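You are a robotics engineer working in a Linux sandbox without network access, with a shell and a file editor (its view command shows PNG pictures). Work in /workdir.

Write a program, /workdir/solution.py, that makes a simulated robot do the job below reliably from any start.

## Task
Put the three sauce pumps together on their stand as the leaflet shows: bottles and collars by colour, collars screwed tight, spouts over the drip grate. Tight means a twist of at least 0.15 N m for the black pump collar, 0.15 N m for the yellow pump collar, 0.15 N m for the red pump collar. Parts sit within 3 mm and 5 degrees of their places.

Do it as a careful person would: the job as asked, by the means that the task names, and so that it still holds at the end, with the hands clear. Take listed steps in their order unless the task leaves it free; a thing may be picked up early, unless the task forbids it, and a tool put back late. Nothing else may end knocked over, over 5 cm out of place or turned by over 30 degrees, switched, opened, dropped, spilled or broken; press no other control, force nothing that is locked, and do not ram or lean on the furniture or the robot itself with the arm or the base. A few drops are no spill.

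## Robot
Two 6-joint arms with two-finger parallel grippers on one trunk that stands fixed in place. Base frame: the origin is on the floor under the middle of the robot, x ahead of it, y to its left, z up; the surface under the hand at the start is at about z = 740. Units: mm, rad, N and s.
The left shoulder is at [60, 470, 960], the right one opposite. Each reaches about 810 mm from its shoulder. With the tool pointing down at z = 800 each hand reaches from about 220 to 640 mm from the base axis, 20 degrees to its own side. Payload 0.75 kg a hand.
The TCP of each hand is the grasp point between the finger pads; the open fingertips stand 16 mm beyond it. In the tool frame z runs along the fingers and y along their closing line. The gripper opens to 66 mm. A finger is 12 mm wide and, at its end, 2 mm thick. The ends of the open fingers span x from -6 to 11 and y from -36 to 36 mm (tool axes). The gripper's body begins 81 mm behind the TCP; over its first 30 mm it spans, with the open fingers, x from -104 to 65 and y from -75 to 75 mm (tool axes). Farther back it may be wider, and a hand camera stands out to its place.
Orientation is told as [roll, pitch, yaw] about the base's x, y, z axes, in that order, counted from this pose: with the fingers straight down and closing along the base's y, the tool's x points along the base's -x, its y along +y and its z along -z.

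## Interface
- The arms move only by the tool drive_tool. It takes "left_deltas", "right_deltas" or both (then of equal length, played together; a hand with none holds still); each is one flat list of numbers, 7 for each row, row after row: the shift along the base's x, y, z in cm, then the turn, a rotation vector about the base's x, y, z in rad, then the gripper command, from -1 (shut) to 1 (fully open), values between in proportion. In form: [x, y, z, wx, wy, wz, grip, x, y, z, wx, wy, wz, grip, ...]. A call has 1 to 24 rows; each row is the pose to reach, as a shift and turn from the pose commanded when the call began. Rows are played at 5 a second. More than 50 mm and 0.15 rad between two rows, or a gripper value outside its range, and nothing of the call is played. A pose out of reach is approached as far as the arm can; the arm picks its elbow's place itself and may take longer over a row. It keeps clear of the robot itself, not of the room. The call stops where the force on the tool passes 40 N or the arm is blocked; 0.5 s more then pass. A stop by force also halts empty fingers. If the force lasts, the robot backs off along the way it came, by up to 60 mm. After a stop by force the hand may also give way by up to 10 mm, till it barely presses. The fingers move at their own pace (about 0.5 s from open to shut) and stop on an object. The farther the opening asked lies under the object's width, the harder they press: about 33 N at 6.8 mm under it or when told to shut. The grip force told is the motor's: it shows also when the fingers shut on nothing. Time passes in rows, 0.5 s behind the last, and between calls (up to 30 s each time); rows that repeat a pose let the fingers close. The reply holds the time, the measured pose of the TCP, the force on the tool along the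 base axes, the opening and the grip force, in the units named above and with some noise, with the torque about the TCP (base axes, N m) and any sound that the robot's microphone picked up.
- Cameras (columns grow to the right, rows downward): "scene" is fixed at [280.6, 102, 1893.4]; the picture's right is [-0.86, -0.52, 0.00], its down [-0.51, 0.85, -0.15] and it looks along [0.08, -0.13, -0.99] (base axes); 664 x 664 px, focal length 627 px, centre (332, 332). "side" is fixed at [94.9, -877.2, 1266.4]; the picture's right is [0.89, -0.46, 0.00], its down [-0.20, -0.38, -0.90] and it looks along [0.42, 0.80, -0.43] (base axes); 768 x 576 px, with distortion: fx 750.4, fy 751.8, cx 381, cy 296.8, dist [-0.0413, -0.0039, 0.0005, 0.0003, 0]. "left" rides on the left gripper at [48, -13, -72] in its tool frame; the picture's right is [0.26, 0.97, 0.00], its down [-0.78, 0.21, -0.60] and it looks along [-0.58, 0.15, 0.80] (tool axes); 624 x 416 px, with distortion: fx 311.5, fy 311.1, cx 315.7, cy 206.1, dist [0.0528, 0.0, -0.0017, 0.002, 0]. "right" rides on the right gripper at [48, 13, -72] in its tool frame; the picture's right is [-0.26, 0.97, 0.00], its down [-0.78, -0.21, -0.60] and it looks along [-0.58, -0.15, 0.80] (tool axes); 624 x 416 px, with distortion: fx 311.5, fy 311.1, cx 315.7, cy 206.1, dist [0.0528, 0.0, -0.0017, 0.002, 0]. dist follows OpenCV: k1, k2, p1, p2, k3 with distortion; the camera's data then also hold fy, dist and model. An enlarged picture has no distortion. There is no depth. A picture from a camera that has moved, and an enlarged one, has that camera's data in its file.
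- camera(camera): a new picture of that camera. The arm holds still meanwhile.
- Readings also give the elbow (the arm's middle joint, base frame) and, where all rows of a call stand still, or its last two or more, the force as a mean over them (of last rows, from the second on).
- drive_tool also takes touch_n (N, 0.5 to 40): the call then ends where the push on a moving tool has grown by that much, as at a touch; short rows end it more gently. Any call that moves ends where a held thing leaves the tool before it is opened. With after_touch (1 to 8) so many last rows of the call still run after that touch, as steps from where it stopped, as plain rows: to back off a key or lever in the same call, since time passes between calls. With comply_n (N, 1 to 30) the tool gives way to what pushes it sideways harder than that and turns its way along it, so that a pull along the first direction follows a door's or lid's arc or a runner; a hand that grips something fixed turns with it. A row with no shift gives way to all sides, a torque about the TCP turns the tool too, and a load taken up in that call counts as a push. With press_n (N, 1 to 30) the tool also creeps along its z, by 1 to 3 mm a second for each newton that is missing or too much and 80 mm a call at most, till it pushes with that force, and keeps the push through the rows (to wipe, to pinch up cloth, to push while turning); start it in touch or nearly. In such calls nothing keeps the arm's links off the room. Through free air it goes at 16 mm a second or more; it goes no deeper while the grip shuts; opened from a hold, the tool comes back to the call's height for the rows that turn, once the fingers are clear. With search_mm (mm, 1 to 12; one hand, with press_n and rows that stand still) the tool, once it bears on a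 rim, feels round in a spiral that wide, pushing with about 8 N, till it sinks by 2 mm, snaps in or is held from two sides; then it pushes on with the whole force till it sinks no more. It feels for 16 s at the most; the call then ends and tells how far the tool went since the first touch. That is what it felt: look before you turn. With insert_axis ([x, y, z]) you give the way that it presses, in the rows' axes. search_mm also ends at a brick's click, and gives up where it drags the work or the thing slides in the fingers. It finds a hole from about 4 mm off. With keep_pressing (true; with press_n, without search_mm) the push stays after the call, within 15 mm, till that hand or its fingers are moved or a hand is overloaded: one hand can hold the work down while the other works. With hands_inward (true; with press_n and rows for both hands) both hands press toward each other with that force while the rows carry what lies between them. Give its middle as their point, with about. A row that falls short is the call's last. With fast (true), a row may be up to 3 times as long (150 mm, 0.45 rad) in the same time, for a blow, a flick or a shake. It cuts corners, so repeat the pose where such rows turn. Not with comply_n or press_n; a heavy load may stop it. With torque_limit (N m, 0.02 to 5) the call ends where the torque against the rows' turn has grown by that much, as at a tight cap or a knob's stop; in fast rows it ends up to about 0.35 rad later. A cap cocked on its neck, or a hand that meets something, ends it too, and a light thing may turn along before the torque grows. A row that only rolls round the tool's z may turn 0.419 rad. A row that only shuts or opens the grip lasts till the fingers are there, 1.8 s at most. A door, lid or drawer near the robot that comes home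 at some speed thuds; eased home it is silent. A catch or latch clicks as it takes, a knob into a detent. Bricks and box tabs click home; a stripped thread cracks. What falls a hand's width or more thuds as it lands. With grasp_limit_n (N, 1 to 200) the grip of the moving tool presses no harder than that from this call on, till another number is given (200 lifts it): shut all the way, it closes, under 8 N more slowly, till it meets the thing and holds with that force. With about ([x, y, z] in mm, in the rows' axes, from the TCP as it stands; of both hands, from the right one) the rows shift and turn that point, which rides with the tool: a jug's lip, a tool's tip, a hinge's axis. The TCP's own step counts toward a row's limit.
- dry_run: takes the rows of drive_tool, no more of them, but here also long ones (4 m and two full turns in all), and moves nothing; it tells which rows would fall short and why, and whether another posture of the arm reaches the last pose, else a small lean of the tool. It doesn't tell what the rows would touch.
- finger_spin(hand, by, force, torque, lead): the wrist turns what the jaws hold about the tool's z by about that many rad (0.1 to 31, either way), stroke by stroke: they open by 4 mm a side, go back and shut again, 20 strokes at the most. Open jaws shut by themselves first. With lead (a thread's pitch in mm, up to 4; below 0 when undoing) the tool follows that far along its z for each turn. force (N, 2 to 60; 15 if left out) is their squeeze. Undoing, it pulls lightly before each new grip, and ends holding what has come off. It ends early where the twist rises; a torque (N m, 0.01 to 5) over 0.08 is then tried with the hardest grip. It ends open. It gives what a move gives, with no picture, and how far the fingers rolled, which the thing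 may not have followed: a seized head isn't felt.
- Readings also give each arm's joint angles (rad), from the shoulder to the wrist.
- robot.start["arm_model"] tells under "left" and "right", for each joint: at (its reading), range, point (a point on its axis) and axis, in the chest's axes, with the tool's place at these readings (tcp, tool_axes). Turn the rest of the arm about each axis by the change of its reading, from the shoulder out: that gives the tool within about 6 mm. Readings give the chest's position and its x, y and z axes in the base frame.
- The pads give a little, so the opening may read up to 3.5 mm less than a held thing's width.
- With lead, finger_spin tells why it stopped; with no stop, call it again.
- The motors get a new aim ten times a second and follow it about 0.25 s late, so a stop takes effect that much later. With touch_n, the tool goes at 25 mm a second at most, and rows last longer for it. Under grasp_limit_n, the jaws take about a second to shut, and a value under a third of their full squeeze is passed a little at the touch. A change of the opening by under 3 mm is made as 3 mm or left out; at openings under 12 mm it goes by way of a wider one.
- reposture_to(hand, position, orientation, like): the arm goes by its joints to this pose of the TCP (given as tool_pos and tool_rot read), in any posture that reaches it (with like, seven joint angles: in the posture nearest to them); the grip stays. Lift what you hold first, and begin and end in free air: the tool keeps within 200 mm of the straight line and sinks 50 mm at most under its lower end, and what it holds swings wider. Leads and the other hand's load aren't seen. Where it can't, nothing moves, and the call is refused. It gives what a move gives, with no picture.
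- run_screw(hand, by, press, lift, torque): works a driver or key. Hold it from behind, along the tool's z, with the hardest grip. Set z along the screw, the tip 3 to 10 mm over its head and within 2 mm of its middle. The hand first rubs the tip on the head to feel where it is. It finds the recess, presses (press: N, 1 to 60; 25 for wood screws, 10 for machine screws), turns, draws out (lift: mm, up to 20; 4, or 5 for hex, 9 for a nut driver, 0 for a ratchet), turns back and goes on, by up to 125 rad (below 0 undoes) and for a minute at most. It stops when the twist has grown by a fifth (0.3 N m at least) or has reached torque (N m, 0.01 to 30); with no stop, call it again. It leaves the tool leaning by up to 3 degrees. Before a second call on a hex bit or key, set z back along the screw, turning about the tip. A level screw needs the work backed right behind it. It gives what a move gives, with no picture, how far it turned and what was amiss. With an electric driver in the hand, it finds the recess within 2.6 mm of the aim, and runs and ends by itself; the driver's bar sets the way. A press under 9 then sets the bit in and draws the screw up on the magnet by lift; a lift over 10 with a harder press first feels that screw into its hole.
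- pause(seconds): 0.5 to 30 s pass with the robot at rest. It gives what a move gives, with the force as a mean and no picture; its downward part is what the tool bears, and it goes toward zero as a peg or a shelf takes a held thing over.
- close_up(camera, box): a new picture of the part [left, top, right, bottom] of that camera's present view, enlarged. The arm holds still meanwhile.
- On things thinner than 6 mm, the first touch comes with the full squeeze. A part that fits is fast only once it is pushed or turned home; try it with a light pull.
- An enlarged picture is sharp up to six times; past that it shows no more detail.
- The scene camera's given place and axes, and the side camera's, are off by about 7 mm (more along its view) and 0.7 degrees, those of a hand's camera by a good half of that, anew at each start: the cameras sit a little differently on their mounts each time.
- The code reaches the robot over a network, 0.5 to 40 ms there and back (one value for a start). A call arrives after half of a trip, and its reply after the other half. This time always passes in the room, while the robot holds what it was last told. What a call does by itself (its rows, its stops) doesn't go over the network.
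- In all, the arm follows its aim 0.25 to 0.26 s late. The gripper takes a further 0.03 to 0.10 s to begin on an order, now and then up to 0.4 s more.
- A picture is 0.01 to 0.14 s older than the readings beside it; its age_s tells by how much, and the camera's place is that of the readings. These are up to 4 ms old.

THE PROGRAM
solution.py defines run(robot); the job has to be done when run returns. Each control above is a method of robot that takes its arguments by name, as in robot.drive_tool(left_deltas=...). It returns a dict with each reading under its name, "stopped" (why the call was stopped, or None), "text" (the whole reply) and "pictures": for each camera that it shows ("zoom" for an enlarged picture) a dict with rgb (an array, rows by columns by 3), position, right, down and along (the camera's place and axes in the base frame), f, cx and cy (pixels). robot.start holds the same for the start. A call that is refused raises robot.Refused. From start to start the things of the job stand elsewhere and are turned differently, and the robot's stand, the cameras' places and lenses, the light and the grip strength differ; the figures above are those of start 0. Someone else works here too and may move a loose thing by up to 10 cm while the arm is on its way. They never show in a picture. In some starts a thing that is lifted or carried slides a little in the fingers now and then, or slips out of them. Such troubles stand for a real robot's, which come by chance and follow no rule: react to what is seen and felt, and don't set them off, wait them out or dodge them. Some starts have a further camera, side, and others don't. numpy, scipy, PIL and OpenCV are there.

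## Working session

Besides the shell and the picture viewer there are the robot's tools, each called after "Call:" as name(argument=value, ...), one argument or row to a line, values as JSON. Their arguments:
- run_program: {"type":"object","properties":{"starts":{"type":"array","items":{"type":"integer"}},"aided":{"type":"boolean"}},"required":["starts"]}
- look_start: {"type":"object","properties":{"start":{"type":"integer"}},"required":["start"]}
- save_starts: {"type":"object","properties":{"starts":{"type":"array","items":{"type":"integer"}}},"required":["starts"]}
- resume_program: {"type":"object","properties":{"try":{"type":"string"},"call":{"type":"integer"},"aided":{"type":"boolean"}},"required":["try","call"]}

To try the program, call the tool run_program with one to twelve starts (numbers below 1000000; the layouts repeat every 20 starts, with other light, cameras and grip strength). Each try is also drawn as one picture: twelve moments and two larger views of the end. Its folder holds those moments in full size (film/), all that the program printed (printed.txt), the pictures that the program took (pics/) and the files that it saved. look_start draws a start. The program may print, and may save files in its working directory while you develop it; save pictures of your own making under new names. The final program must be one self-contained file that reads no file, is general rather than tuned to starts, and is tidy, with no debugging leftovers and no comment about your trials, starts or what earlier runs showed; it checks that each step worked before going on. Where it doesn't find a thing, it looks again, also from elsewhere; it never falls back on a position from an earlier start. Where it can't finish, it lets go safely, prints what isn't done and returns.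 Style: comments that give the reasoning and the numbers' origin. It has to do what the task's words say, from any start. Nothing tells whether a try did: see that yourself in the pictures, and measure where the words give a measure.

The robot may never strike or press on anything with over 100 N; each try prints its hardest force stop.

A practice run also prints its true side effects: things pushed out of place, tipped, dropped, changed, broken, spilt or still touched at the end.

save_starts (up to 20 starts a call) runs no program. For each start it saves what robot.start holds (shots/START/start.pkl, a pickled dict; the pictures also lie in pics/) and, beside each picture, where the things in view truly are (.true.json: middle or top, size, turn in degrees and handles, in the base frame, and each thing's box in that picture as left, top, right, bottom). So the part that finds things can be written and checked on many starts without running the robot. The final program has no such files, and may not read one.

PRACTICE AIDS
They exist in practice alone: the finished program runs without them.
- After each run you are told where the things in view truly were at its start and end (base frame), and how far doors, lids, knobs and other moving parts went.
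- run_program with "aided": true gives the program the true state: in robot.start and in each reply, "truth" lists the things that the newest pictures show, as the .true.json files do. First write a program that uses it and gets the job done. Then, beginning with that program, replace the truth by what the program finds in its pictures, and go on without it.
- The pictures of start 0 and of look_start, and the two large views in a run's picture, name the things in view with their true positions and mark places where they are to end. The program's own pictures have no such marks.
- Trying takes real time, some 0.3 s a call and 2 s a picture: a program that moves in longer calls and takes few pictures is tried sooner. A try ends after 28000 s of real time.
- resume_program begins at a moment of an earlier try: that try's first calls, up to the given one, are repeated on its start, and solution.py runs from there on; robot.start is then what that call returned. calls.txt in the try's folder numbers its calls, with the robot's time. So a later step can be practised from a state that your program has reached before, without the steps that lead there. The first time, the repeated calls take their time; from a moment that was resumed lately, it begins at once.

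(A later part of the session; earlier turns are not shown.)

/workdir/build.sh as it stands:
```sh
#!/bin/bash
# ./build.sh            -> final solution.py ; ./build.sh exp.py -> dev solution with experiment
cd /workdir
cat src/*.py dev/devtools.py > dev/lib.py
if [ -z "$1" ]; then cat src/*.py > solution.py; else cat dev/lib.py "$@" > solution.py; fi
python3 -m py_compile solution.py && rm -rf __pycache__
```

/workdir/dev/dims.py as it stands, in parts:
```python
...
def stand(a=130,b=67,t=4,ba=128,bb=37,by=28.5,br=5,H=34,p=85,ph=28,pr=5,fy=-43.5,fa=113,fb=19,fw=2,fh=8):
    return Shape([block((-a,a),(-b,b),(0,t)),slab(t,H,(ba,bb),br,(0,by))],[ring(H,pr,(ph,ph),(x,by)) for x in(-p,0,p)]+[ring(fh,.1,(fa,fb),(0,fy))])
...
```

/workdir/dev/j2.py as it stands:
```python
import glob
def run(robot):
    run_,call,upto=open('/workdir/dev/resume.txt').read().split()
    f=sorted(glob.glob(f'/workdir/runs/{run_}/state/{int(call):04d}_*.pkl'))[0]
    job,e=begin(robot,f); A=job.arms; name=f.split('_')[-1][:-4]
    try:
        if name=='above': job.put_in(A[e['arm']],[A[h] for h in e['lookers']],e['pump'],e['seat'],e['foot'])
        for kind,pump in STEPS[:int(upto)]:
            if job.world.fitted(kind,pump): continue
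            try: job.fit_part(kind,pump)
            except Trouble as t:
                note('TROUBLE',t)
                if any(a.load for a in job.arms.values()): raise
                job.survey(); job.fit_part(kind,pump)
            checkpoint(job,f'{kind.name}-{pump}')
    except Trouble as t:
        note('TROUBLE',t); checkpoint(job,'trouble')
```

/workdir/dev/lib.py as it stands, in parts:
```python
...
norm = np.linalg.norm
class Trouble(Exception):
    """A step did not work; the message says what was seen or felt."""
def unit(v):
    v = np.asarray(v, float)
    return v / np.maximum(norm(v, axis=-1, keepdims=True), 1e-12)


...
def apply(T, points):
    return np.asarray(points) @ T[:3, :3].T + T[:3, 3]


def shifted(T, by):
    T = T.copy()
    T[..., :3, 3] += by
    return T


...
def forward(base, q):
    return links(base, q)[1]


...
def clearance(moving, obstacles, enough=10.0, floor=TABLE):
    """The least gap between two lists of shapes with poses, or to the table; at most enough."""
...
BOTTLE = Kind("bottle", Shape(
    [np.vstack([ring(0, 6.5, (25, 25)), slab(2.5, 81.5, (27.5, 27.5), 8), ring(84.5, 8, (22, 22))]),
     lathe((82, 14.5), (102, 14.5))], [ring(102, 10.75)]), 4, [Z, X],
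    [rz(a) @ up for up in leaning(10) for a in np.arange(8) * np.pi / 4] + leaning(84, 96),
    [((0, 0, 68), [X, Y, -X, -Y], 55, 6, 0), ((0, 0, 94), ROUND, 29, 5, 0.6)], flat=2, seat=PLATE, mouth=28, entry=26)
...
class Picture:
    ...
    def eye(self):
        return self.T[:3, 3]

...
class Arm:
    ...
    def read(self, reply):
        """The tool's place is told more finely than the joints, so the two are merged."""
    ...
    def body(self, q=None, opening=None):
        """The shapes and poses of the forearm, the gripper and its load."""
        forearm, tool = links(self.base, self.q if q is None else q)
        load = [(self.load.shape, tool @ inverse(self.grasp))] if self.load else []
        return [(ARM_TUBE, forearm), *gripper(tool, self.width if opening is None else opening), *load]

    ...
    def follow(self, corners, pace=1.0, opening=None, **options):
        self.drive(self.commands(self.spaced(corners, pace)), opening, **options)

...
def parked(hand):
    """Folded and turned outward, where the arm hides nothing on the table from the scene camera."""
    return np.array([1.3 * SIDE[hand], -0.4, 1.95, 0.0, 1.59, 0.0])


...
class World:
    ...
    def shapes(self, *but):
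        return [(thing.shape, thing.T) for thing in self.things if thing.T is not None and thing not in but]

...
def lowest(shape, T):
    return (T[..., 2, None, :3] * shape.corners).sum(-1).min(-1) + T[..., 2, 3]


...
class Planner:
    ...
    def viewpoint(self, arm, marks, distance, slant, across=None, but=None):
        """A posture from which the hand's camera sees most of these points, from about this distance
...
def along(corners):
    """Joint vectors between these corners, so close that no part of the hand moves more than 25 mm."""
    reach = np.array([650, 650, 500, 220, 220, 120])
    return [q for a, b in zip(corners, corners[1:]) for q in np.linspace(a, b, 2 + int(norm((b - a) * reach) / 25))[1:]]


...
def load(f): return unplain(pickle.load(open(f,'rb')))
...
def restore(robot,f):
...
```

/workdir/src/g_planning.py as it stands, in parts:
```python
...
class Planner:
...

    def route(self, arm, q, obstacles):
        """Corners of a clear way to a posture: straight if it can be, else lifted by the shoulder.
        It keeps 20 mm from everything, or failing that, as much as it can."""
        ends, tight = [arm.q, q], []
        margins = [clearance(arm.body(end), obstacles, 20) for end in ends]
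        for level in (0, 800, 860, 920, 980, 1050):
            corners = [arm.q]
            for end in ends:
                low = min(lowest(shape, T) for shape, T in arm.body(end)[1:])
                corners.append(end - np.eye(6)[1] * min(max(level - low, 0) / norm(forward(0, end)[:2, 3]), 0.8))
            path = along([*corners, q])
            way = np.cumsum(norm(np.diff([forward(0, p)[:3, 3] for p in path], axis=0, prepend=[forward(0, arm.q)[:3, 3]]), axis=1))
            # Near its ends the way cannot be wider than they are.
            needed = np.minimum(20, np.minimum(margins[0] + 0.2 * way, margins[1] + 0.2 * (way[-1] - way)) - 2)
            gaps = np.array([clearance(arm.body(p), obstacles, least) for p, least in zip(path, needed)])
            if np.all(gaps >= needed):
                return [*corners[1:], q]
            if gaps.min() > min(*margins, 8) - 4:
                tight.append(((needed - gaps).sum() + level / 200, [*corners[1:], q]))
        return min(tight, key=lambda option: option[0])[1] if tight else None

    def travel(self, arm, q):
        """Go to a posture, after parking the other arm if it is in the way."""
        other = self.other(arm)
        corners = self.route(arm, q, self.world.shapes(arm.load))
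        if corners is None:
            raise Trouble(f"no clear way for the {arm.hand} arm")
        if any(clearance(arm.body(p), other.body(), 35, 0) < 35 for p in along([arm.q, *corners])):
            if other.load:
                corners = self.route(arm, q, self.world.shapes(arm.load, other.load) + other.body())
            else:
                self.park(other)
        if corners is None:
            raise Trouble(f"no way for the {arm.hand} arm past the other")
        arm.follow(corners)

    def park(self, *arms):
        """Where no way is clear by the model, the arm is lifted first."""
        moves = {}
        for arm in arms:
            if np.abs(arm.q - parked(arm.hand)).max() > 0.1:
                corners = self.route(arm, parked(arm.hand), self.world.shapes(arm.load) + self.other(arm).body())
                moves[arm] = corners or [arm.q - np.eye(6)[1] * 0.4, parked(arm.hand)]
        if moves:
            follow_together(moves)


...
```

View /workdir/start0/pics/000_side.png

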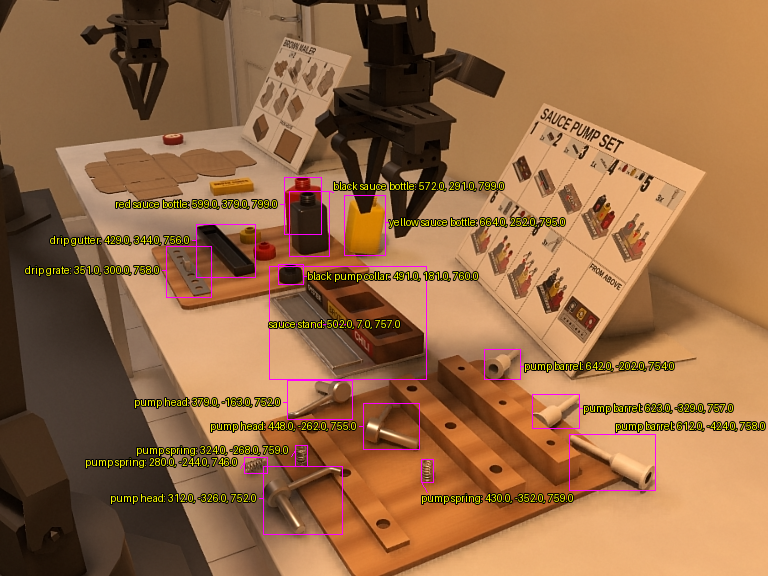

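```bash
cd /workdir; ls runs pics; tail -40 runs/023_start5/log.txt; ls runs/023_start5 runs/023_start5/state; python3 -c "
import json;d=json.load(open('shots/5/pics/000_scene.true.json')) if __import__('os').path.exists('shots/5/pics/000_scene.true.json') else None
print(json.dumps(d)[:3500])"
```

```text
pics:
a.png
b.png
c.png
d0.png
d1.png
d14.png
d16.png
d2.png
d3.png
d4.png
d5.png
d6.png
d7.png
d8.png
d9.png
m0.png
m1.png
m2.png
m3.png
m4.png

runs:
001_start0
003_start0
004_start8
004_start9
005_start3
006_start0
006_start13
007_start5
008_start5
009_start0
009_start13
009_start6
010_start13
011_start0
012_start0
012_start1
012_start2
012_start3
012_start4
012_start5
012_start6
012_start7
012_start8
012_start9
013_start14
013_start16
013_start3
014_start1
015_start1
016_start0
016_start5
017_start5
018_start5
019_start5
020_start0
020_start5
021_start0
021_start5
022_start5
023_start5
[119 t169 c2]   width 9.0 of 8
[121 t174 c3] observer 2.617156803799309
[122 t177 c3] CHECKPOINT above 122
[123 t177 c3]   register left stand 0.79 [ 0.08 -0.35  0.43] [-0.04  0.03  0.01]
[123 t177 c3]   register left gutter 0.33 [-0.19  0.01  0.  ] [-0. -0. -0.]
[124 t177 c3]   register right stand 0.87 [-0.   -0.22 -0.14] [-0.08  0.03  0.22]
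[124 t177 c3]   register right gutter 0.45 [-0.14  0.12 -0.03] [-0.  0.  0.]
[124 t177 c3]   locate grate [0.56 0.63] [-1.49  0.49 -0.78 -0.26 -1.07  0.23]
[124 t177 c3] sight grate to seat [ -4.96   2.13 -23.16   0.29   1.06  -0.68] TRUE [([1.6, -37.0, 52.0], 1.0, 0)]
[128 t180 c3]   register left stand 0.8 [-0.01  0.14 -0.11] [-0.03 -0.   -0.  ]
[128 t180 c3]   register left gutter 0.54 [-0.19  0.01 -0.03] [ 0.  0. -0.]
[129 t180 c4]   register right stand 0.85 [0.11 0.04 0.14] [-0.01  0.04 -0.  ]
[129 t180 c4]   register right gutter 0.41 [-0.06  0.06 -0.01] [-0.  0.  0.]
[129 t180 c4]   locate grate [0.68 0.6 ] [ 0.01 -0.02  0.17  0.06 -0.29  0.12]
[129 t180 c4] sight grate to seat [  0.7    0.12 -12.03  -0.07   0.3   -0.06] TRUE [([0.0, -43.1, 40.0], 0.0, 1)]
[133 t184 c4]   hook [  0.2    0.02 -12.95   0.08   0.01   0.15]
[135 t185 c4]     lower [ 1.17 -1.89  1.07 -0.74 -0.15  0.13] lead [-3.53 -5.39  5.26] 0
[136 t186 c4]   slid [ 0.08  0.55 -1.88 -4.62 -0.21  0.03] 9.6
[138 t191 c4]   swept [ 3.55  3.55  4.12 -4.47 -0.07 -0.19] 15.7
[138 t191 c4] CHECKPOINT in 138
[141 t193 c4]   register left stand 0.82 [ 0.46  0.01 -0.  ] [-0.04 -0.07  0.01]
[141 t193 c4]   register left gutter 0.47 [ 0.26  0.03 -0.  ] [0. 0. 0.]
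[142 t193 c4]   register right stand 0.82 [0.21 0.06 0.14] [-0.    0.01  0.01]
[142 t193 c4]   register right gutter 0.54 [-0.29  0.01 -0.04] [ 0. -0. -0.]
[142 t193 c4]   locate grate [0.54 0.64] [ 0.99 -1.69 -0.83  0.19  1.26  0.19]
[142 t193 c4] check grate 0.6418770057800528 [ 0.99 -1.69 -0.83  0.19  1.26  0.19] TRUE [([1.9, -41.0, 27.0], 0.0, 0)]
[142 t193 c4] CHECKPOINT grate-None 142
[142 t193 c6] plans [('left', 1.25)]
[145 t203 c6] examine black bottle 1 [0.16 0.1  0.47 0.48 0.49 0.12 0.12] [-26.75 -29.93  -4.02  -1.49 -29.9  175.19]
[145 t203 c6]   base [3.17 0.78 1.54]
[145 t203 c7] take black bottle left cost 0.68 tool [663.43 331.81 823.79] [ 0.21 -0.35 -0.91] grasp [ 0.   -3.27 77.66] 66.0
[147 t208 c7] examine black bottle 1 [0.15 0.48] [-0.61 -1.34  0.57  0.13  0.54  0.84]
[147 t208 c7]   both [-0.28 -0.9   0.13  0.33  0.3   1.33]
[147 t208 c7]   base [3.75 2.59 0.84]
[153 t215 c7]   miss [-3.23  0.36  5.9   0.    0.03  0.  ]
[154 t216 c7]   width 54.1 of 55.0
[156 t223 c8] observer 3.207717702044332
[156 t223 c9] TROUBLE no way for the right arm past the other
[156 t223 c9] TROUBLE no way for the right arm past the other
[156 t223 c9] CHECKPOINT trouble 156
runs/023_start5:
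calls.txt
film
film.png
log.txt
pics
printed.txt
show
solution.py
state
trace.txt

runs/023_start5/state:
0107_in.pkl
0122_above.pkl
0138_in.pkl
0142_grate-None.pkl
0156_trouble.pkl
{"time_s": 0.0, "things": [{"name": "sauce stand", "centre": [497.0, -22.0, 757.0], "size": [260.0, 134.0, 34.0], "yaw": -91.0, "tilt": 0, "foot_top_z": [740.0, 774.0], "box": [233, 195, 380, 315]}, {"name": "black sauce bottle", "centre": [651.0, 333.0, 795.0], "size": [55.0, 55.0, 102.0], "yaw": -136.0, "tilt": 8, "foot_top_z": [739.0, 851.0], "box": [167, 75, 205, 127]}, {"name": "pump barrel", "centre": [605.0, -419.0, 758.0], "size": [27.0, 27.0, 93.0], "yaw": 22.0, "tilt": 91, "foot_top_z": [741.0, 776.0], "box": [487, 302, 537, 317]}, {"name": "pump spring", "centre": [336.0, -131.0, 751.0], "size": [12.0, 12.0, 22.0], "yaw": 105.0, "tilt": 0, "foot_top_z": [740.0, 762.0]}, {"name": "pump head", "centre": [494.0, -397.0, 775.0], "size": [26.0, 85.0, 60.0], "yaw": -168.0, "tilt": 81, "foot_top_z": [736.0, 814.0], "box": [467, 331, 499, 369]}, {"name": "yellow sauce bottle", "centre": [609.0, 223.0, 799.0], "size": [55.0, 55.0, 102.0], "yaw": 4.0, "tilt": 0, "foot_top_z": [748.0, 850.0], "box": [203, 118, 245, 169]}, {"name": "pump barrel", "centre": [644.0, -335.0, 749.0], "size": [27.0, 27.0, 93.0], "yaw": -2.0, "tilt": 84, "foot_top_z": [728.0, 770.0], "box": [457, 264, 506, 281]}, {"name": "pump spring", "centre": [502.0, -185.0, 759.0], "size": [12.0, 12.0, 22.0], "yaw": 91.0, "tilt": 0, "foot_top_z": [748.0, 770.0], "box": [377, 291, 384, 299]}, {"name": "pump head", "centre": [397.0, -405.0, 757.0], "size": [26.0, 85.0, 60.0], "yaw": -82.0, "tilt": 81, "foot_top_z": [738.0, 776.0], "box": [449, 374, 481, 420]}, {"name": "red sauce bottle", "centre": [558.0, 398.0, 799.0], "size":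 [55.0, 55.0, 102.0], "yaw": -89.0, "tilt": 0, "foot_top_z": [748.0, 850.0], "box": [109, 97, 157, 149]}, {"name": "pump barrel", "centre": [641.0, -255.0, 753.0], "size": [27.0, 27.0, 93.0], "yaw": 103.0, "tilt": 89, "foot_top_z": [738.0, 767.0], "box": [437, 227, 457, 275]}, {"name": "pump spring", "centre": [444.0, -262.0, 759.0], "size": [12.0, 12.0, 22.0], "yaw": -35.0, "tilt": 0, "foot_top_z": [748.0, 770.0]}, {"name": "pump head", "centre": [362.0, -183.0, 753.0], "size": [26.0, 85.0, 60.0], "yaw": -116.0, "tilt": 88, "foot_top_z": [729.0, 777.0], "box": [324, 347, 355, 379]}, {"name": "drip gutter", "centre": [404.0, 311.0, 756.0], "size": [222.0, 36.0, 17.0], "yaw": -89.0, "tilt": 0, "foot_top_z": [748.0, 765.0], "box": [82, 183, 177, 249]}, {"name": "drip grate", "centre": [337.0, 311.0, 758.0], "size": [214.0, 28.0, 21.0], "yaw": -89.0, "tilt": 0, "foot_top_z": [748.0, 769.0], "box": [70, 216, 149, 257]}, {"name": "black pump collar", "centre": [478.0, 248.0, 760.0], "size": [38.0, 38.0, 24.0], "yaw": -176.0, "tilt": 0, "foot_top_z": [748.0, 772.0], "box": [172, 190, 193, 211]}]}
```

```bash
cd /workdir; ls runs/001_start0/pics runs/003_start0/pics | head -40; ls runs/023_start5/pics | head -30; cat runs/023_start5/printed.txt | tail -30
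```

```text
runs/001_start0/pics:
000_left.json
000_left.png
000_right.json
000_right.png
000_scene.json
000_scene.png
000_side.json
000_side.png
001_zoom.json
001_zoom.png
002_zoom.json
002_zoom.png
003_zoom.json
003_zoom.png
004_zoom.json
004_zoom.png
005_zoom.json
005_zoom.png
006_zoom.json
006_zoom.png
007_zoom.json
007_zoom.png
008_zoom.json
008_zoom.png
009_zoom.json
009_zoom.png
010_zoom.json
010_zoom.png
011_zoom.json
011_zoom.png
012_zoom.json
012_zoom.png
013_zoom.json
013_zoom.png

runs/003_start0/pics:
000_left.json
000_left.png
000_right.json
108_zoom.json
108_zoom.png
109_zoom.json
109_zoom.png
114_zoom.json
114_zoom.png
115_zoom.json
115_zoom.png
129_zoom.json
129_zoom.png
130_zoom.json
130_zoom.png
133_zoom.json
133_zoom.png
135_zoom.json
135_zoom.png
144_zoom.json
144_zoom.png
145_zoom.json
145_zoom.png
150_zoom.json
150_zoom.png
151_zoom.json
151_zoom.png
164_zoom.json
164_zoom.png
165_zoom.json
165_zoom.png
169_zoom.json
169_zoom.png
```

```bash
cd /workdir; python3 -c "
import cv2,numpy as np,glob
fs=sorted(glob.glob('runs/001_start0/pics/*zoom.png'))
ims=[cv2.resize(cv2.imread(f),(330,280)) for f in fs]
for f,i in zip(fs,ims): cv2.putText(i,f[-12:-9],(4,16),0,.6,(255,255,255),2)
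while len(ims)%5: ims.append(0*ims[0])
cv2.imwrite('pics/a.png',np.vstack([np.hstack(ims[k:k+5]) for k in range(0,len(ims),5)]))"
```

```text
(no output)
```

View /workdir/pics/a.png

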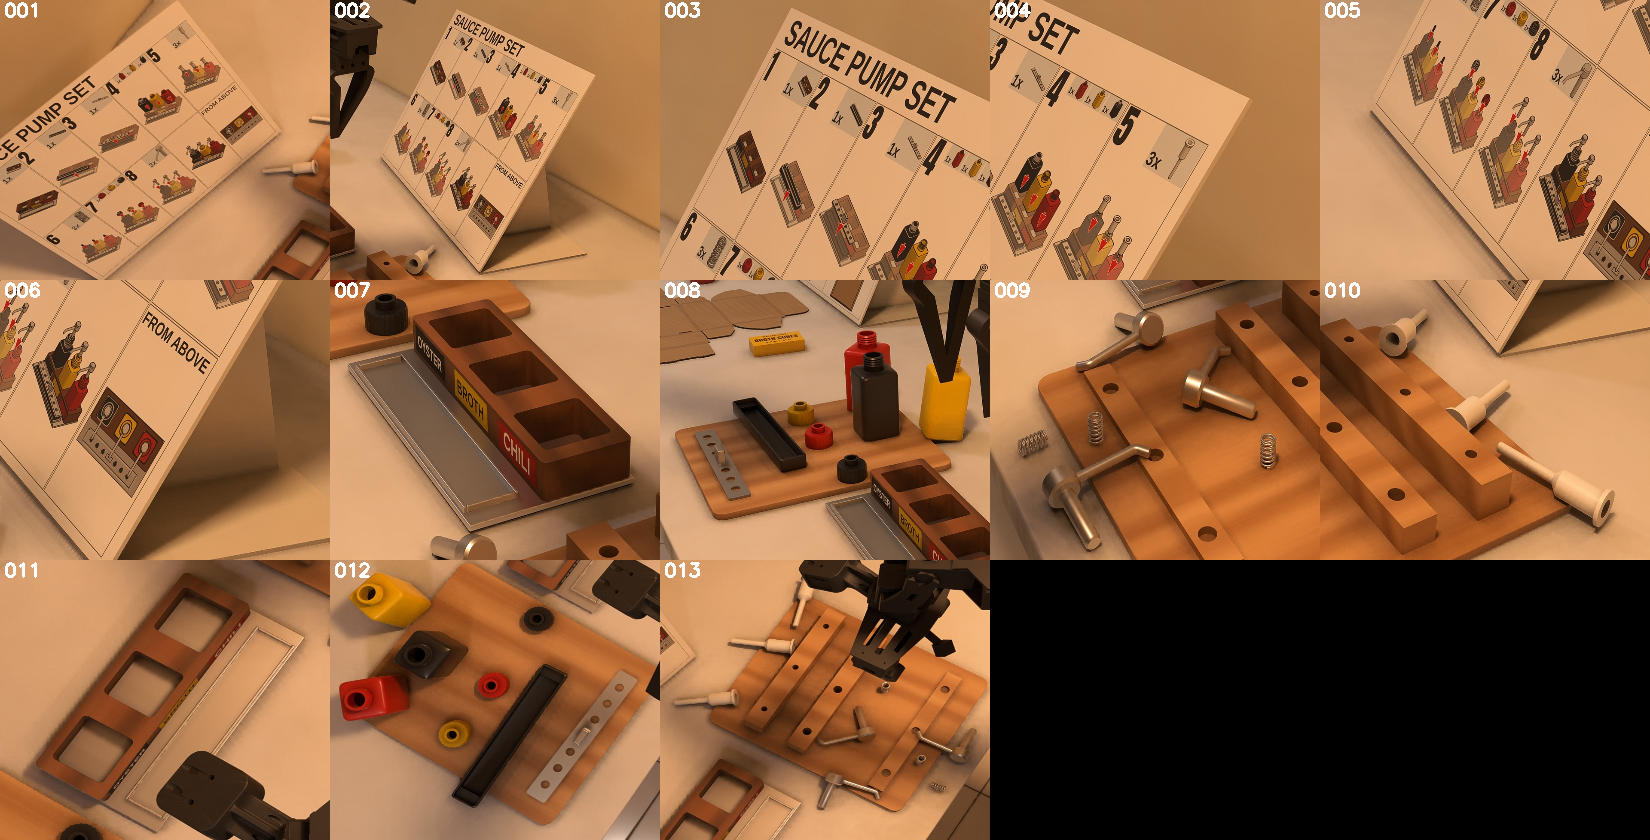

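```bash
cd /workdir; ./build.sh dev/j2.py; cat dev/v1.py; cat > dev/r2.py <<'E'
from v1 import *
job,_=restore(None,'runs/023_start5/state/0156_trouble.pkl'); w=job.world; pl=job.planner; arm=job.arms['left']; ob=job.arms['right']
part=arm.load; print(w.stand.T, arm.q, ob.q, arm.tool)
seat=w.seat(BOTTLE,'black'); over=shifted(seat,Z*28)
foot = part.shape.corners[apply(seat, part.shape.corners)[:, 2] < seat[2, 3] + 3][::3]
marks=np.vstack([apply(shifted(over, Z * up), foot) for up in (2, 10)])
q,c=pl.viewpoint(ob,marks,170+part.shape.radius/2,1.1,unit((marks.mean(0) - (arm.tool @ arm.mount)[:3, 3]) * [1, 1, 0]))
print(q,c,forward(ob.base,q)@ob.mount, marks.mean(0))
for name,obs in (('world',w.shapes(part)),('arm',arm.body())):
  ends=[ob.q,q]
  for level in (0,800,860,920,980,1050):
    corners=[ob.q]
    for end in ends:
        low = min(lowest(shape, T) for shape, T in ob.body(end)[1:])
        corners.append(end - np.eye(6)[1] * min(max(level - low, 0) / norm(forward(0, end)[:2, 3]), 0.8))
    print(name,level,np.array([clearance(ob.body(p),obs,99) for p in along([*corners,q])]).round(0).astype(int)[-40:])
E
python3 dev/r2.py
```

```text
import sys; sys.path.insert(0,'dev')
from lib import *
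def grid(ims,cols,name='a',size=None):
    ims=[cv2.resize(i,size,interpolation=cv2.INTER_AREA) if size else i for i in ims]
    h=max(i.shape[0] for i in ims); w=max(i.shape[1] for i in ims)
    out=np.zeros((h*((len(ims)+cols-1)//cols),w*cols,3),np.uint8)
    for k,i in enumerate(ims): out[k//cols*h:k//cols*h+i.shape[0],k%cols*w:k%cols*w+i.shape[1]]=i
    cv2.imwrite(f'/workdir/pics/{name}.png',out[:,:,::-1])
import glob,copy
def data(n):
    d=load(sorted(glob.glob(f'/workdir/runs/01[23]_start{n}/data.pkl'))[-1])
    t=d['tiles']; P=copy.copy(t[0]); P.rgb=np.vstack([np.hstack([t[4*j+i].rgb for i in range(4)]) for j in range(4)]); P.size=np.array(P.rgb.shape[1::-1]); d['mosaic']=P
    return d
def draw(P,items,zoom=1,count=1500,colour=(0,255,0),gain=1.0):
    im=cv2.resize(np.uint8(255*np.clip(P.rgb/255*gain,0,1)**.8),None,fx=zoom,fy=zoom,interpolation=cv2.INTER_CUBIC)
    for k,(s,T) in enumerate(items):
        pts,_=P.outline(s,T,[o for j,o in enumerate(items) if j!=k],count)
        for u in (P.pixels(pts)+.5)*zoom-.5:
            im[int(np.clip(round(u[1]),0,im.shape[0]-1)),int(np.clip(round(u[0]),0,im.shape[1]-1))]=colour
    return im
[[ -0.06   1.    -0.   383.82]
 [ -1.    -0.06  -0.    17.38]
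 [ -0.     0.     1.   740.02]
 [  0.     0.     0.     1.  ]] [-0.97  0.51  1.64  0.65  0.77 -1.35] [ 1.71  0.83  1.25 -1.03  1.66 -0.62] [[ -0.86   0.04   0.52 419.99]
 [  0.05   1.    -0.    99.91]
 [ -0.52   0.02  -0.86 858.78]
 [  0.     0.     0.     1.  ]]
[0.35 1.01 1.03 1.3  1.57 0.21] 3.207717702044332 [[   0.66    0.75    0.01  486.12]
 [   0.49   -0.44    0.75 -173.34]
 [   0.56   -0.49   -0.66  937.94]
 [   0.      0.      0.      1.  ]] [417.17  97.57 781.28]
world 0 [64 62 60 58 57 56 53 48 44 40 36 34 30 26 21 14 10 11 13 11 10  9  7  7  7  7 10 12 15 16 18 22 27 33 33 33 32 31 31 31]
world 800 [64 62 60 58 57 56 53 48 44 40 36 34 30 26 21 14 10 11 13 11 10  9  7  7  7  7 10 12 15 16 18 22 27 33 33 33 32 31 31 31]
world 860 [99 96 88 79 74 70 66 62 57 53 49 46 43 41 40 38 35 34 32 31 31 33 34 37 38 39 43 45 50 55 60 66 71 70 69 69 69 60 46 31]
world 920 [99 99 99 99 98 93 89 84 80 79 76 74 72 71 71 69 71 72 73 73 74 74 76 80 85 90 99 99 99 99 99 99 99 99 97 82 71 62 47 31]
world 980 [99 99 99 99 99 99 99 99 99 99 99 99 99 99 99 99 99 99 99 99 99 99 99 99 99 99 99 99 99 99 99 99 99 99 99 91 75 64 50 31]
world 1050 [99 99 99 99 99 99 99 99 99 99 99 99 99 99 99 99 99 99 99 99 99 99 99 99 99 99 99 99 99 99 99 99 99 99 99 88 73 63 48 31]
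arm 0 [ 64  57  54  53  49  47  46  43  34  23  14   5  -1  -8  -6 -15 -15 -11  -9  -7  -4   6  12  14  16  21  27  30  34  39  45  52  56  58  60  62  64  66  69  69]
arm 800 [ 64  57  54  53  49  47  46  43  34  23  14   5  -1  -8  -6 -15 -15 -11  -9  -7  -4   6  12  14  16  21  27  30  34  39  45  52  56  58  60  62  64  66  69  69]
arm 860 [ 49  45  41  37  33  27  17   6   0 -10 -16 -10  -7  -5  -9 -15 -24 -27 -20 -13  -6   3  11  13  15  16  19  24  40  50  64  68  69  73  85  92  99  99  87  69]
arm 920 [ 22  19  14  13   9   1   1  -1 -12 -22 -20 -19 -25 -25 -28 -27 -25 -23 -10   2  14  20  22  29  39  42  44  45  57  71  77  83  93  99  99  99  99  99  89  69]
arm 980 [ 19  18   9  -2 -14 -24 -22 -21 -23 -20 -18 -12  -6   0   4   8  15  19  24  28  33  45  45  45  49  63  67  72  80  92  99  99  99  99  99  99  99  99  92  69]
arm 1050 [ 8  3  2  0  1  2  2  2  4  6 18 29 41 46 48 54 60 68 67 70 75 76 77 84 97 99 99 99 99 99 99 99 99 99 99 99 99 99 90 69]
```

```bash
cd /workdir; python3 - <<'E'
import re
p='src/g_planning.py'; s=open(p).read()
a=s.index('    def route(self'); b=s.index('    def park(self')
s=s[:a]+'''    def route(self, arm, q, obstacles):
        """Corners of a clear way to a posture: straight if it can be, else lifted by the shoulder,
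        else folded in between. It keeps 20 mm from everything, or failing that, as much as it can."""
        ends, tight = [arm.q, q], []
        margins = [clearance(arm.body(end), obstacles, 20) for end in ends]
        for rank, (level, fold) in enumerate([*itertools.product((0, 800, 860, 920, 980), [0]), *itertools.product((0, 860, 980), (0.5, 1))]):
            lows = [min(lowest(shape, T) for shape, T in arm.body(end)[1:]) for end in ends]
            first, last = (end - np.eye(6)[1] * min(max(level - low, 0) / norm(forward(0, end)[:2, 3]), 0.8) for end, low in zip(ends, lows))
            corners = [first, *[end + fold * (parked(arm.hand) - end) * [0, 1, 1, 0, 0, 0] for end in (first, last) if fold], last, q]
            path = along([arm.q, *corners])
            way = np.cumsum(norm(np.diff([forward(0, p)[:3, 3] for p in path], axis=0, prepend=[forward(0, arm.q)[:3, 3]]), axis=1))
            # Near its ends the way cannot be wider than they are.
            needed = np.minimum(20, np.minimum(margins[0] + 0.2 * way, margins[1] + 0.2 * (way[-1] - way)) - 2)
            gaps = np.array([clearance(arm.body(p), obstacles, least) for p, least in zip(path, needed)])
            if np.all(gaps >= needed):
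                return corners
            if gaps.min() > min(*margins, 8) - 4:
                tight.append(((needed - gaps).sum() + rank, corners))
        return min(tight, key=lambda option: option[0])[1] if tight else None

    def travel(self, arm, q):
        """Go to a posture, after parking the other arm if it is in the way."""
        other = self.other(arm)
        corners = self.route(arm, q, self.world.shapes(arm.load))
        if corners is None:
            raise Trouble(f"no clear way for the {arm.hand} arm")
        if any(clearance(arm.body(p), other.body(), 35, 0) < 35 for p in along([arm.q, *corners])):
            if other.load:
                corners = self.route(arm, q, self.world.shapes(arm.load, other.load) + other.body())
            else:
                self.park(other)
        if corners is None:
            raise Trouble(f"no way for the {arm.hand} arm past the other")
        arm.follow(corners)

'''+s[b:]
open(p,'w').write(s)
E
./build.sh dev/j2.py
cat > dev/r2.py <<'E'
from v1 import *
import time
job,_=restore(None,'runs/023_start5/state/0156_trouble.pkl'); w=job.world; pl=job.planner; arm=job.arms['left']; ob=job.arms['right']
part=arm.load
q=np.array([0.35,1.01,1.03,1.3,1.57,0.21]); t=time.time()
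print(np.array(pl.route(ob,q,w.shapes(part)+arm.body())),time.time()-t)
print(forward(ob.base,parked('right')))
E
python3 dev/r2.py; echo "023_start5 142 12" > dev/resume.txt
```

```text
[[ 1.71  0.83  1.25 -1.03  1.66 -0.62]
 [ 1.71  0.21  1.6  -1.03  1.66 -0.62]
 [ 0.35  0.3   1.49  1.3   1.57  0.21]
 [ 0.35  1.01  1.03  1.3   1.57  0.21]
 [ 0.35  1.01  1.03  1.3   1.57  0.21]] 0.9781796932220459
[[  -0.27    0.96    0.    124.56]
 [   0.96    0.27   -0.   -702.53]
 [  -0.      0.     -1.   1063.84]
 [   0.      0.      0.      1.  ]]
```

```bash
cd /workdir; grep -E "^#(14[6-9]|15[0-6]) " runs/023_start5/trace.txt | cut -c1-220; grep -E "miss|hook|hover" runs/02[0-3]*/log.txt
```

```text
#146 t208.0 drive_tool {'left_deltas': 21} l:[646.7, 345.1, 848.9] F[4.3, 0.3, 4.8] w65.6  []
#147 t208.0 close_up {'camera': 'left'}   
#148 t209.6 drive_tool {'left_deltas': 4} l:[654.5, 331.1, 821.1] F[-20.4, 3.5, 1.7] w65.6  []
#149 t210.5 drive_tool {'left_deltas': 2} l:[658.7, 330.5, 811.9] F[3.6, 0.1, 4.2] w65.6  []
#150 t211.8 drive_tool {'left_deltas': 4} l:[652.6, 329.9, 812.5] F[1.4, -0.4, -6.8] w65.6  []
#151 t212.9 drive_tool {'left_deltas': 3} l:[653.5, 328.7, 816.0] F[-4.0, -0.3, -7.0] w65.6  []
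#152 t213.7 drive_tool {'left_deltas': 1} l:[656.1, 329.0, 818.7] F[25.3, -4.4, -4.0] w65.6  []
#153 t215.0 drive_tool {'left_deltas': 4} l:[657.8, 329.4, 810.3] F[10.5, -0.7, 0.6] w65.6  []
#154 t216.4 drive_tool {'left_deltas': 1} l:[657.8, 329.3, 810.3] F[3.6, -0.3, 1.4] w54.1  []
#155 t217.9 drive_tool {'left_deltas': 5} l:[662.1, 331.6, 851.3] F[-0.8, 0.1, -7.0] w54.1  []
#156 t222.6 drive_tool {'left_deltas': 19} l:[416.1, 102.6, 854.8] F[-0.8, 1.6, 3.0] w54.1  []
runs/020_start0/log.txt:[48 t86 c35]   miss [-0.02 -0.09 -1.49 -0.   -0.   -0.  ]
runs/020_start0/log.txt:[66 t118 c36]   miss [-0.19  0.76 -0.31 -0.    0.   -0.  ]
runs/020_start0/log.txt:[98 t157 c42]   miss [-0.21 -0.55  0.89 -0.   -0.    0.  ]
runs/020_start0/log.txt:[115 t180 c45]   hover [-0.31 -1.01  1.24 -0.13  0.1   0.15]
runs/020_start0/log.txt:[133 t200 c45]   hover [-0.9   1.94 -3.31  0.63  0.43 -0.23]
runs/020_start5/log.txt:[48 t76 c28]   miss [-0.27  0.89  1.85  0.   -0.    0.01]
runs/020_start5/log.txt:[79 t112 c33]   miss [ 1.71  0.03  2.51 -0.   -0.    0.01]
runs/020_start5/log.txt:[96 t136 c35]   hover [-0.46  1.96 -0.5   0.12  0.19 -0.02]
runs/020_start5/log.txt:[114 t156 c36]   hover [ 0.15  1.17 -2.33 -0.02  0.06  0.04]
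runs/020_start5/log.txt:[136 t181 c36]   hover [ 1.26  0.45 -1.51 -0.12 -0.15 -0.05]
runs/020_start5/log.txt:[159 t210 c37]   hover [ 0.11  0.17 -1.19 -0.17 -0.03  0.08]
runs/021_start0/log.txt:[57 t99 c36]   miss [ 1.64  1.88  3.79  0.   -0.    0.  ]
runs/021_start0/log.txt:[72 t124 c37]   miss [-0.04  0.01 -1.34  0.    0.    0.  ]
runs/021_start0/log.txt:[104 t163 c43]   miss [-1.41 -0.09 -0.37 -0.    0.    0.  ]
runs/021_start0/log.txt:[119 t185 c45]   hook [-0.06  0.05 -6.85 -0.04 -0.16 -0.16]
runs/021_start0/log.txt:[123 t189 c45]   hover [-1.9   1.51  4.87 -0.6   0.21  0.02]
runs/021_start0/log.txt:[137 t202 c47]   miss [-0.73 -0.03  0.09 -0.   -0.   -0.  ]
runs/021_start0/log.txt:[152 t214 c48]   hook [ 0.37 -0.42 -2.83 -0.18 -0.04 -0.07]
runs/021_start0/log.txt:[155 t218 c48]   hover [-1.15  2.72  5.6  -0.64  0.11 -0.08]
runs/021_start5/log.txt:[52 t91 c37]   miss [-0.06  0.64  0.44  0.    0.   -0.  ]
runs/021_start5/log.txt:[81 t125 c42]   miss [ 0.38 -0.14 -0.97 -0.    0.   -0.  ]
runs/022_start5/log.txt:[84 t124 c2]   miss [ 0.44 -0.02  2.54 -0.   -0.   -0.  ]
runs/022_start5/log.txt:[100 t149 c4]   hook [-0.01  0.48 -6.68  0.13 -0.03 -0.12]
runs/022_start5/log.txt:[106 t158 c4]   hover [-2.73  1.37  0.95 -0.96  0.37 -0.05]
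runs/022_start5/log.txt:[121 t174 c5]   hook [ 0.32  0.21 -7.11 -0.08 -0.14  0.16]
runs/022_start5/log.txt:[125 t178 c5]   hover [-4.77  1.33  0.8  -0.77  0.32  0.27]
runs/022_start5/log.txt:[143 t197 c6]   hook [-0.72  0.06 -6.57 -0.05  0.07 -0.2 ]
runs/022_start5/log.txt:[147 t201 c6]   hover [-3.84  1.39  0.96 -1.04  0.3   0.29]
runs/022_start5/log.txt:[165 t222 c7]   hook [-0.25  1.94 -5.09  0.81  0.42 -0.04]
runs/022_start5/log.txt:[173 t236 c7]   hover [-1.52 -0.38 -2.14 -0.51  0.21 -0.45]
runs/023_start5/log.txt:[102 t150 c1]   hook [  0.4    0.63 -11.44  -0.01   0.03  -0.13]
runs/023_start5/log.txt:[118 t168 c2]   miss [-0.25 -0.33 -1.88 -0.    0.   -0.  ]
runs/023_start5/log.txt:[133 t184 c4]   hook [  0.2    0.02 -12.95   0.08   0.01   0.15]
runs/023_start5/log.txt:[153 t215 c7]   miss [-3.23  0.36  5.9   0.    0.03  0.  ]
```

Call:
resume_program(
  try="runs/023_start5",
  call=142,
  aided=true,
)

```text
start 5: the program ran to its end; ended at 722 s after 432 calls; force stops 0; side effects: pumps spring1 is still touched; picture: runs/024_start5/film.png
truly, at the start (base frame, mm): sauce stand middle [497.0, -22.0, 757.0], turned -91.0 degrees; black sauce bottle middle [651.0, 333.0, 795.0], turned -136.0 degrees; pump barrel middle [605.0, -419.0, 758.0], turned 22.0 degrees; pump spring middle [336.0, -131.0, 751.0], turned 105.0 degrees; pump head middle [494.0, -397.0, 775.0], turned -168.0 degrees; yellow sauce bottle middle [609.0, 223.0, 799.0], turned 4.0 degrees; pump barrel middle [644.0, -335.0, 749.0], turned -2.0 degrees; pump spring middle [502.0, -185.0, 759.0], turned 91.0 degrees; pump head middle [397.0, -405.0, 757.0], turned -82.0 degrees; red sauce bottle middle [558.0, 398.0, 799.0], turned -89.0 degrees; pump barrel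 middle [641.0, -255.0, 753.0], turned 103.0 degrees; pump spring middle [444.0, -262.0, 759.0], turned -35.0 degrees; pump head middle [362.0, -183.0, 753.0], turned -116.0 degrees; drip gutter middle [404.0, 311.0, 756.0], turned -89.0 degrees; drip grate middle [337.0, 311.0, 758.0], turned -89.0 degrees; black pump collar middle [478.0, 248.0, 760.0], turned -176.0 degrees
truly, at the end (base frame, mm): sauce stand middle [376.0, 20.0, 757.0], turned -94.0 degrees; black sauce bottle middle [410.0, 103.0, 797.0], turned -94.0 degrees; pump barrel middle [409.0, 103.0, 804.0], turned 86.0 degrees; pump spring middle [406.0, 18.0, 829.0], turned 159.0 degrees; pump head middle [492.0, -397.0, 775.0], turned -167.0 degrees; yellow sauce bottle middle [405.0, 19.0, 797.0], turned -4.0 degrees; pump barrel middle [405.0, 19.0, 804.0], turned 8.0 degrees; pump spring middle [399.0, -62.0, 873.0], turned 102.0 degrees; pump head middle [394.0, -406.0, 757.0], turned -82.0 degrees; red sauce bottle middle [400.0, -66.0, 797.0], turned 177.0 degrees; pump barrel middle [400.0, -66.0, 804.0], turned -149.0 degrees; pump spring middle [409.0, 103.0, 829.0], turned 116.0 degrees; pump head middle [359.0, -183.0, 753.0], turned -117.0 degrees; drip gutter middle [334.0, 22.0, 754.0], turned -94.0 degrees; drip grate middle [334.0, 21.0, 767.0], turned -94.0 degrees; black pump collar middle [478.0, 248.0, 760.0], turned -176.0 degrees
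```

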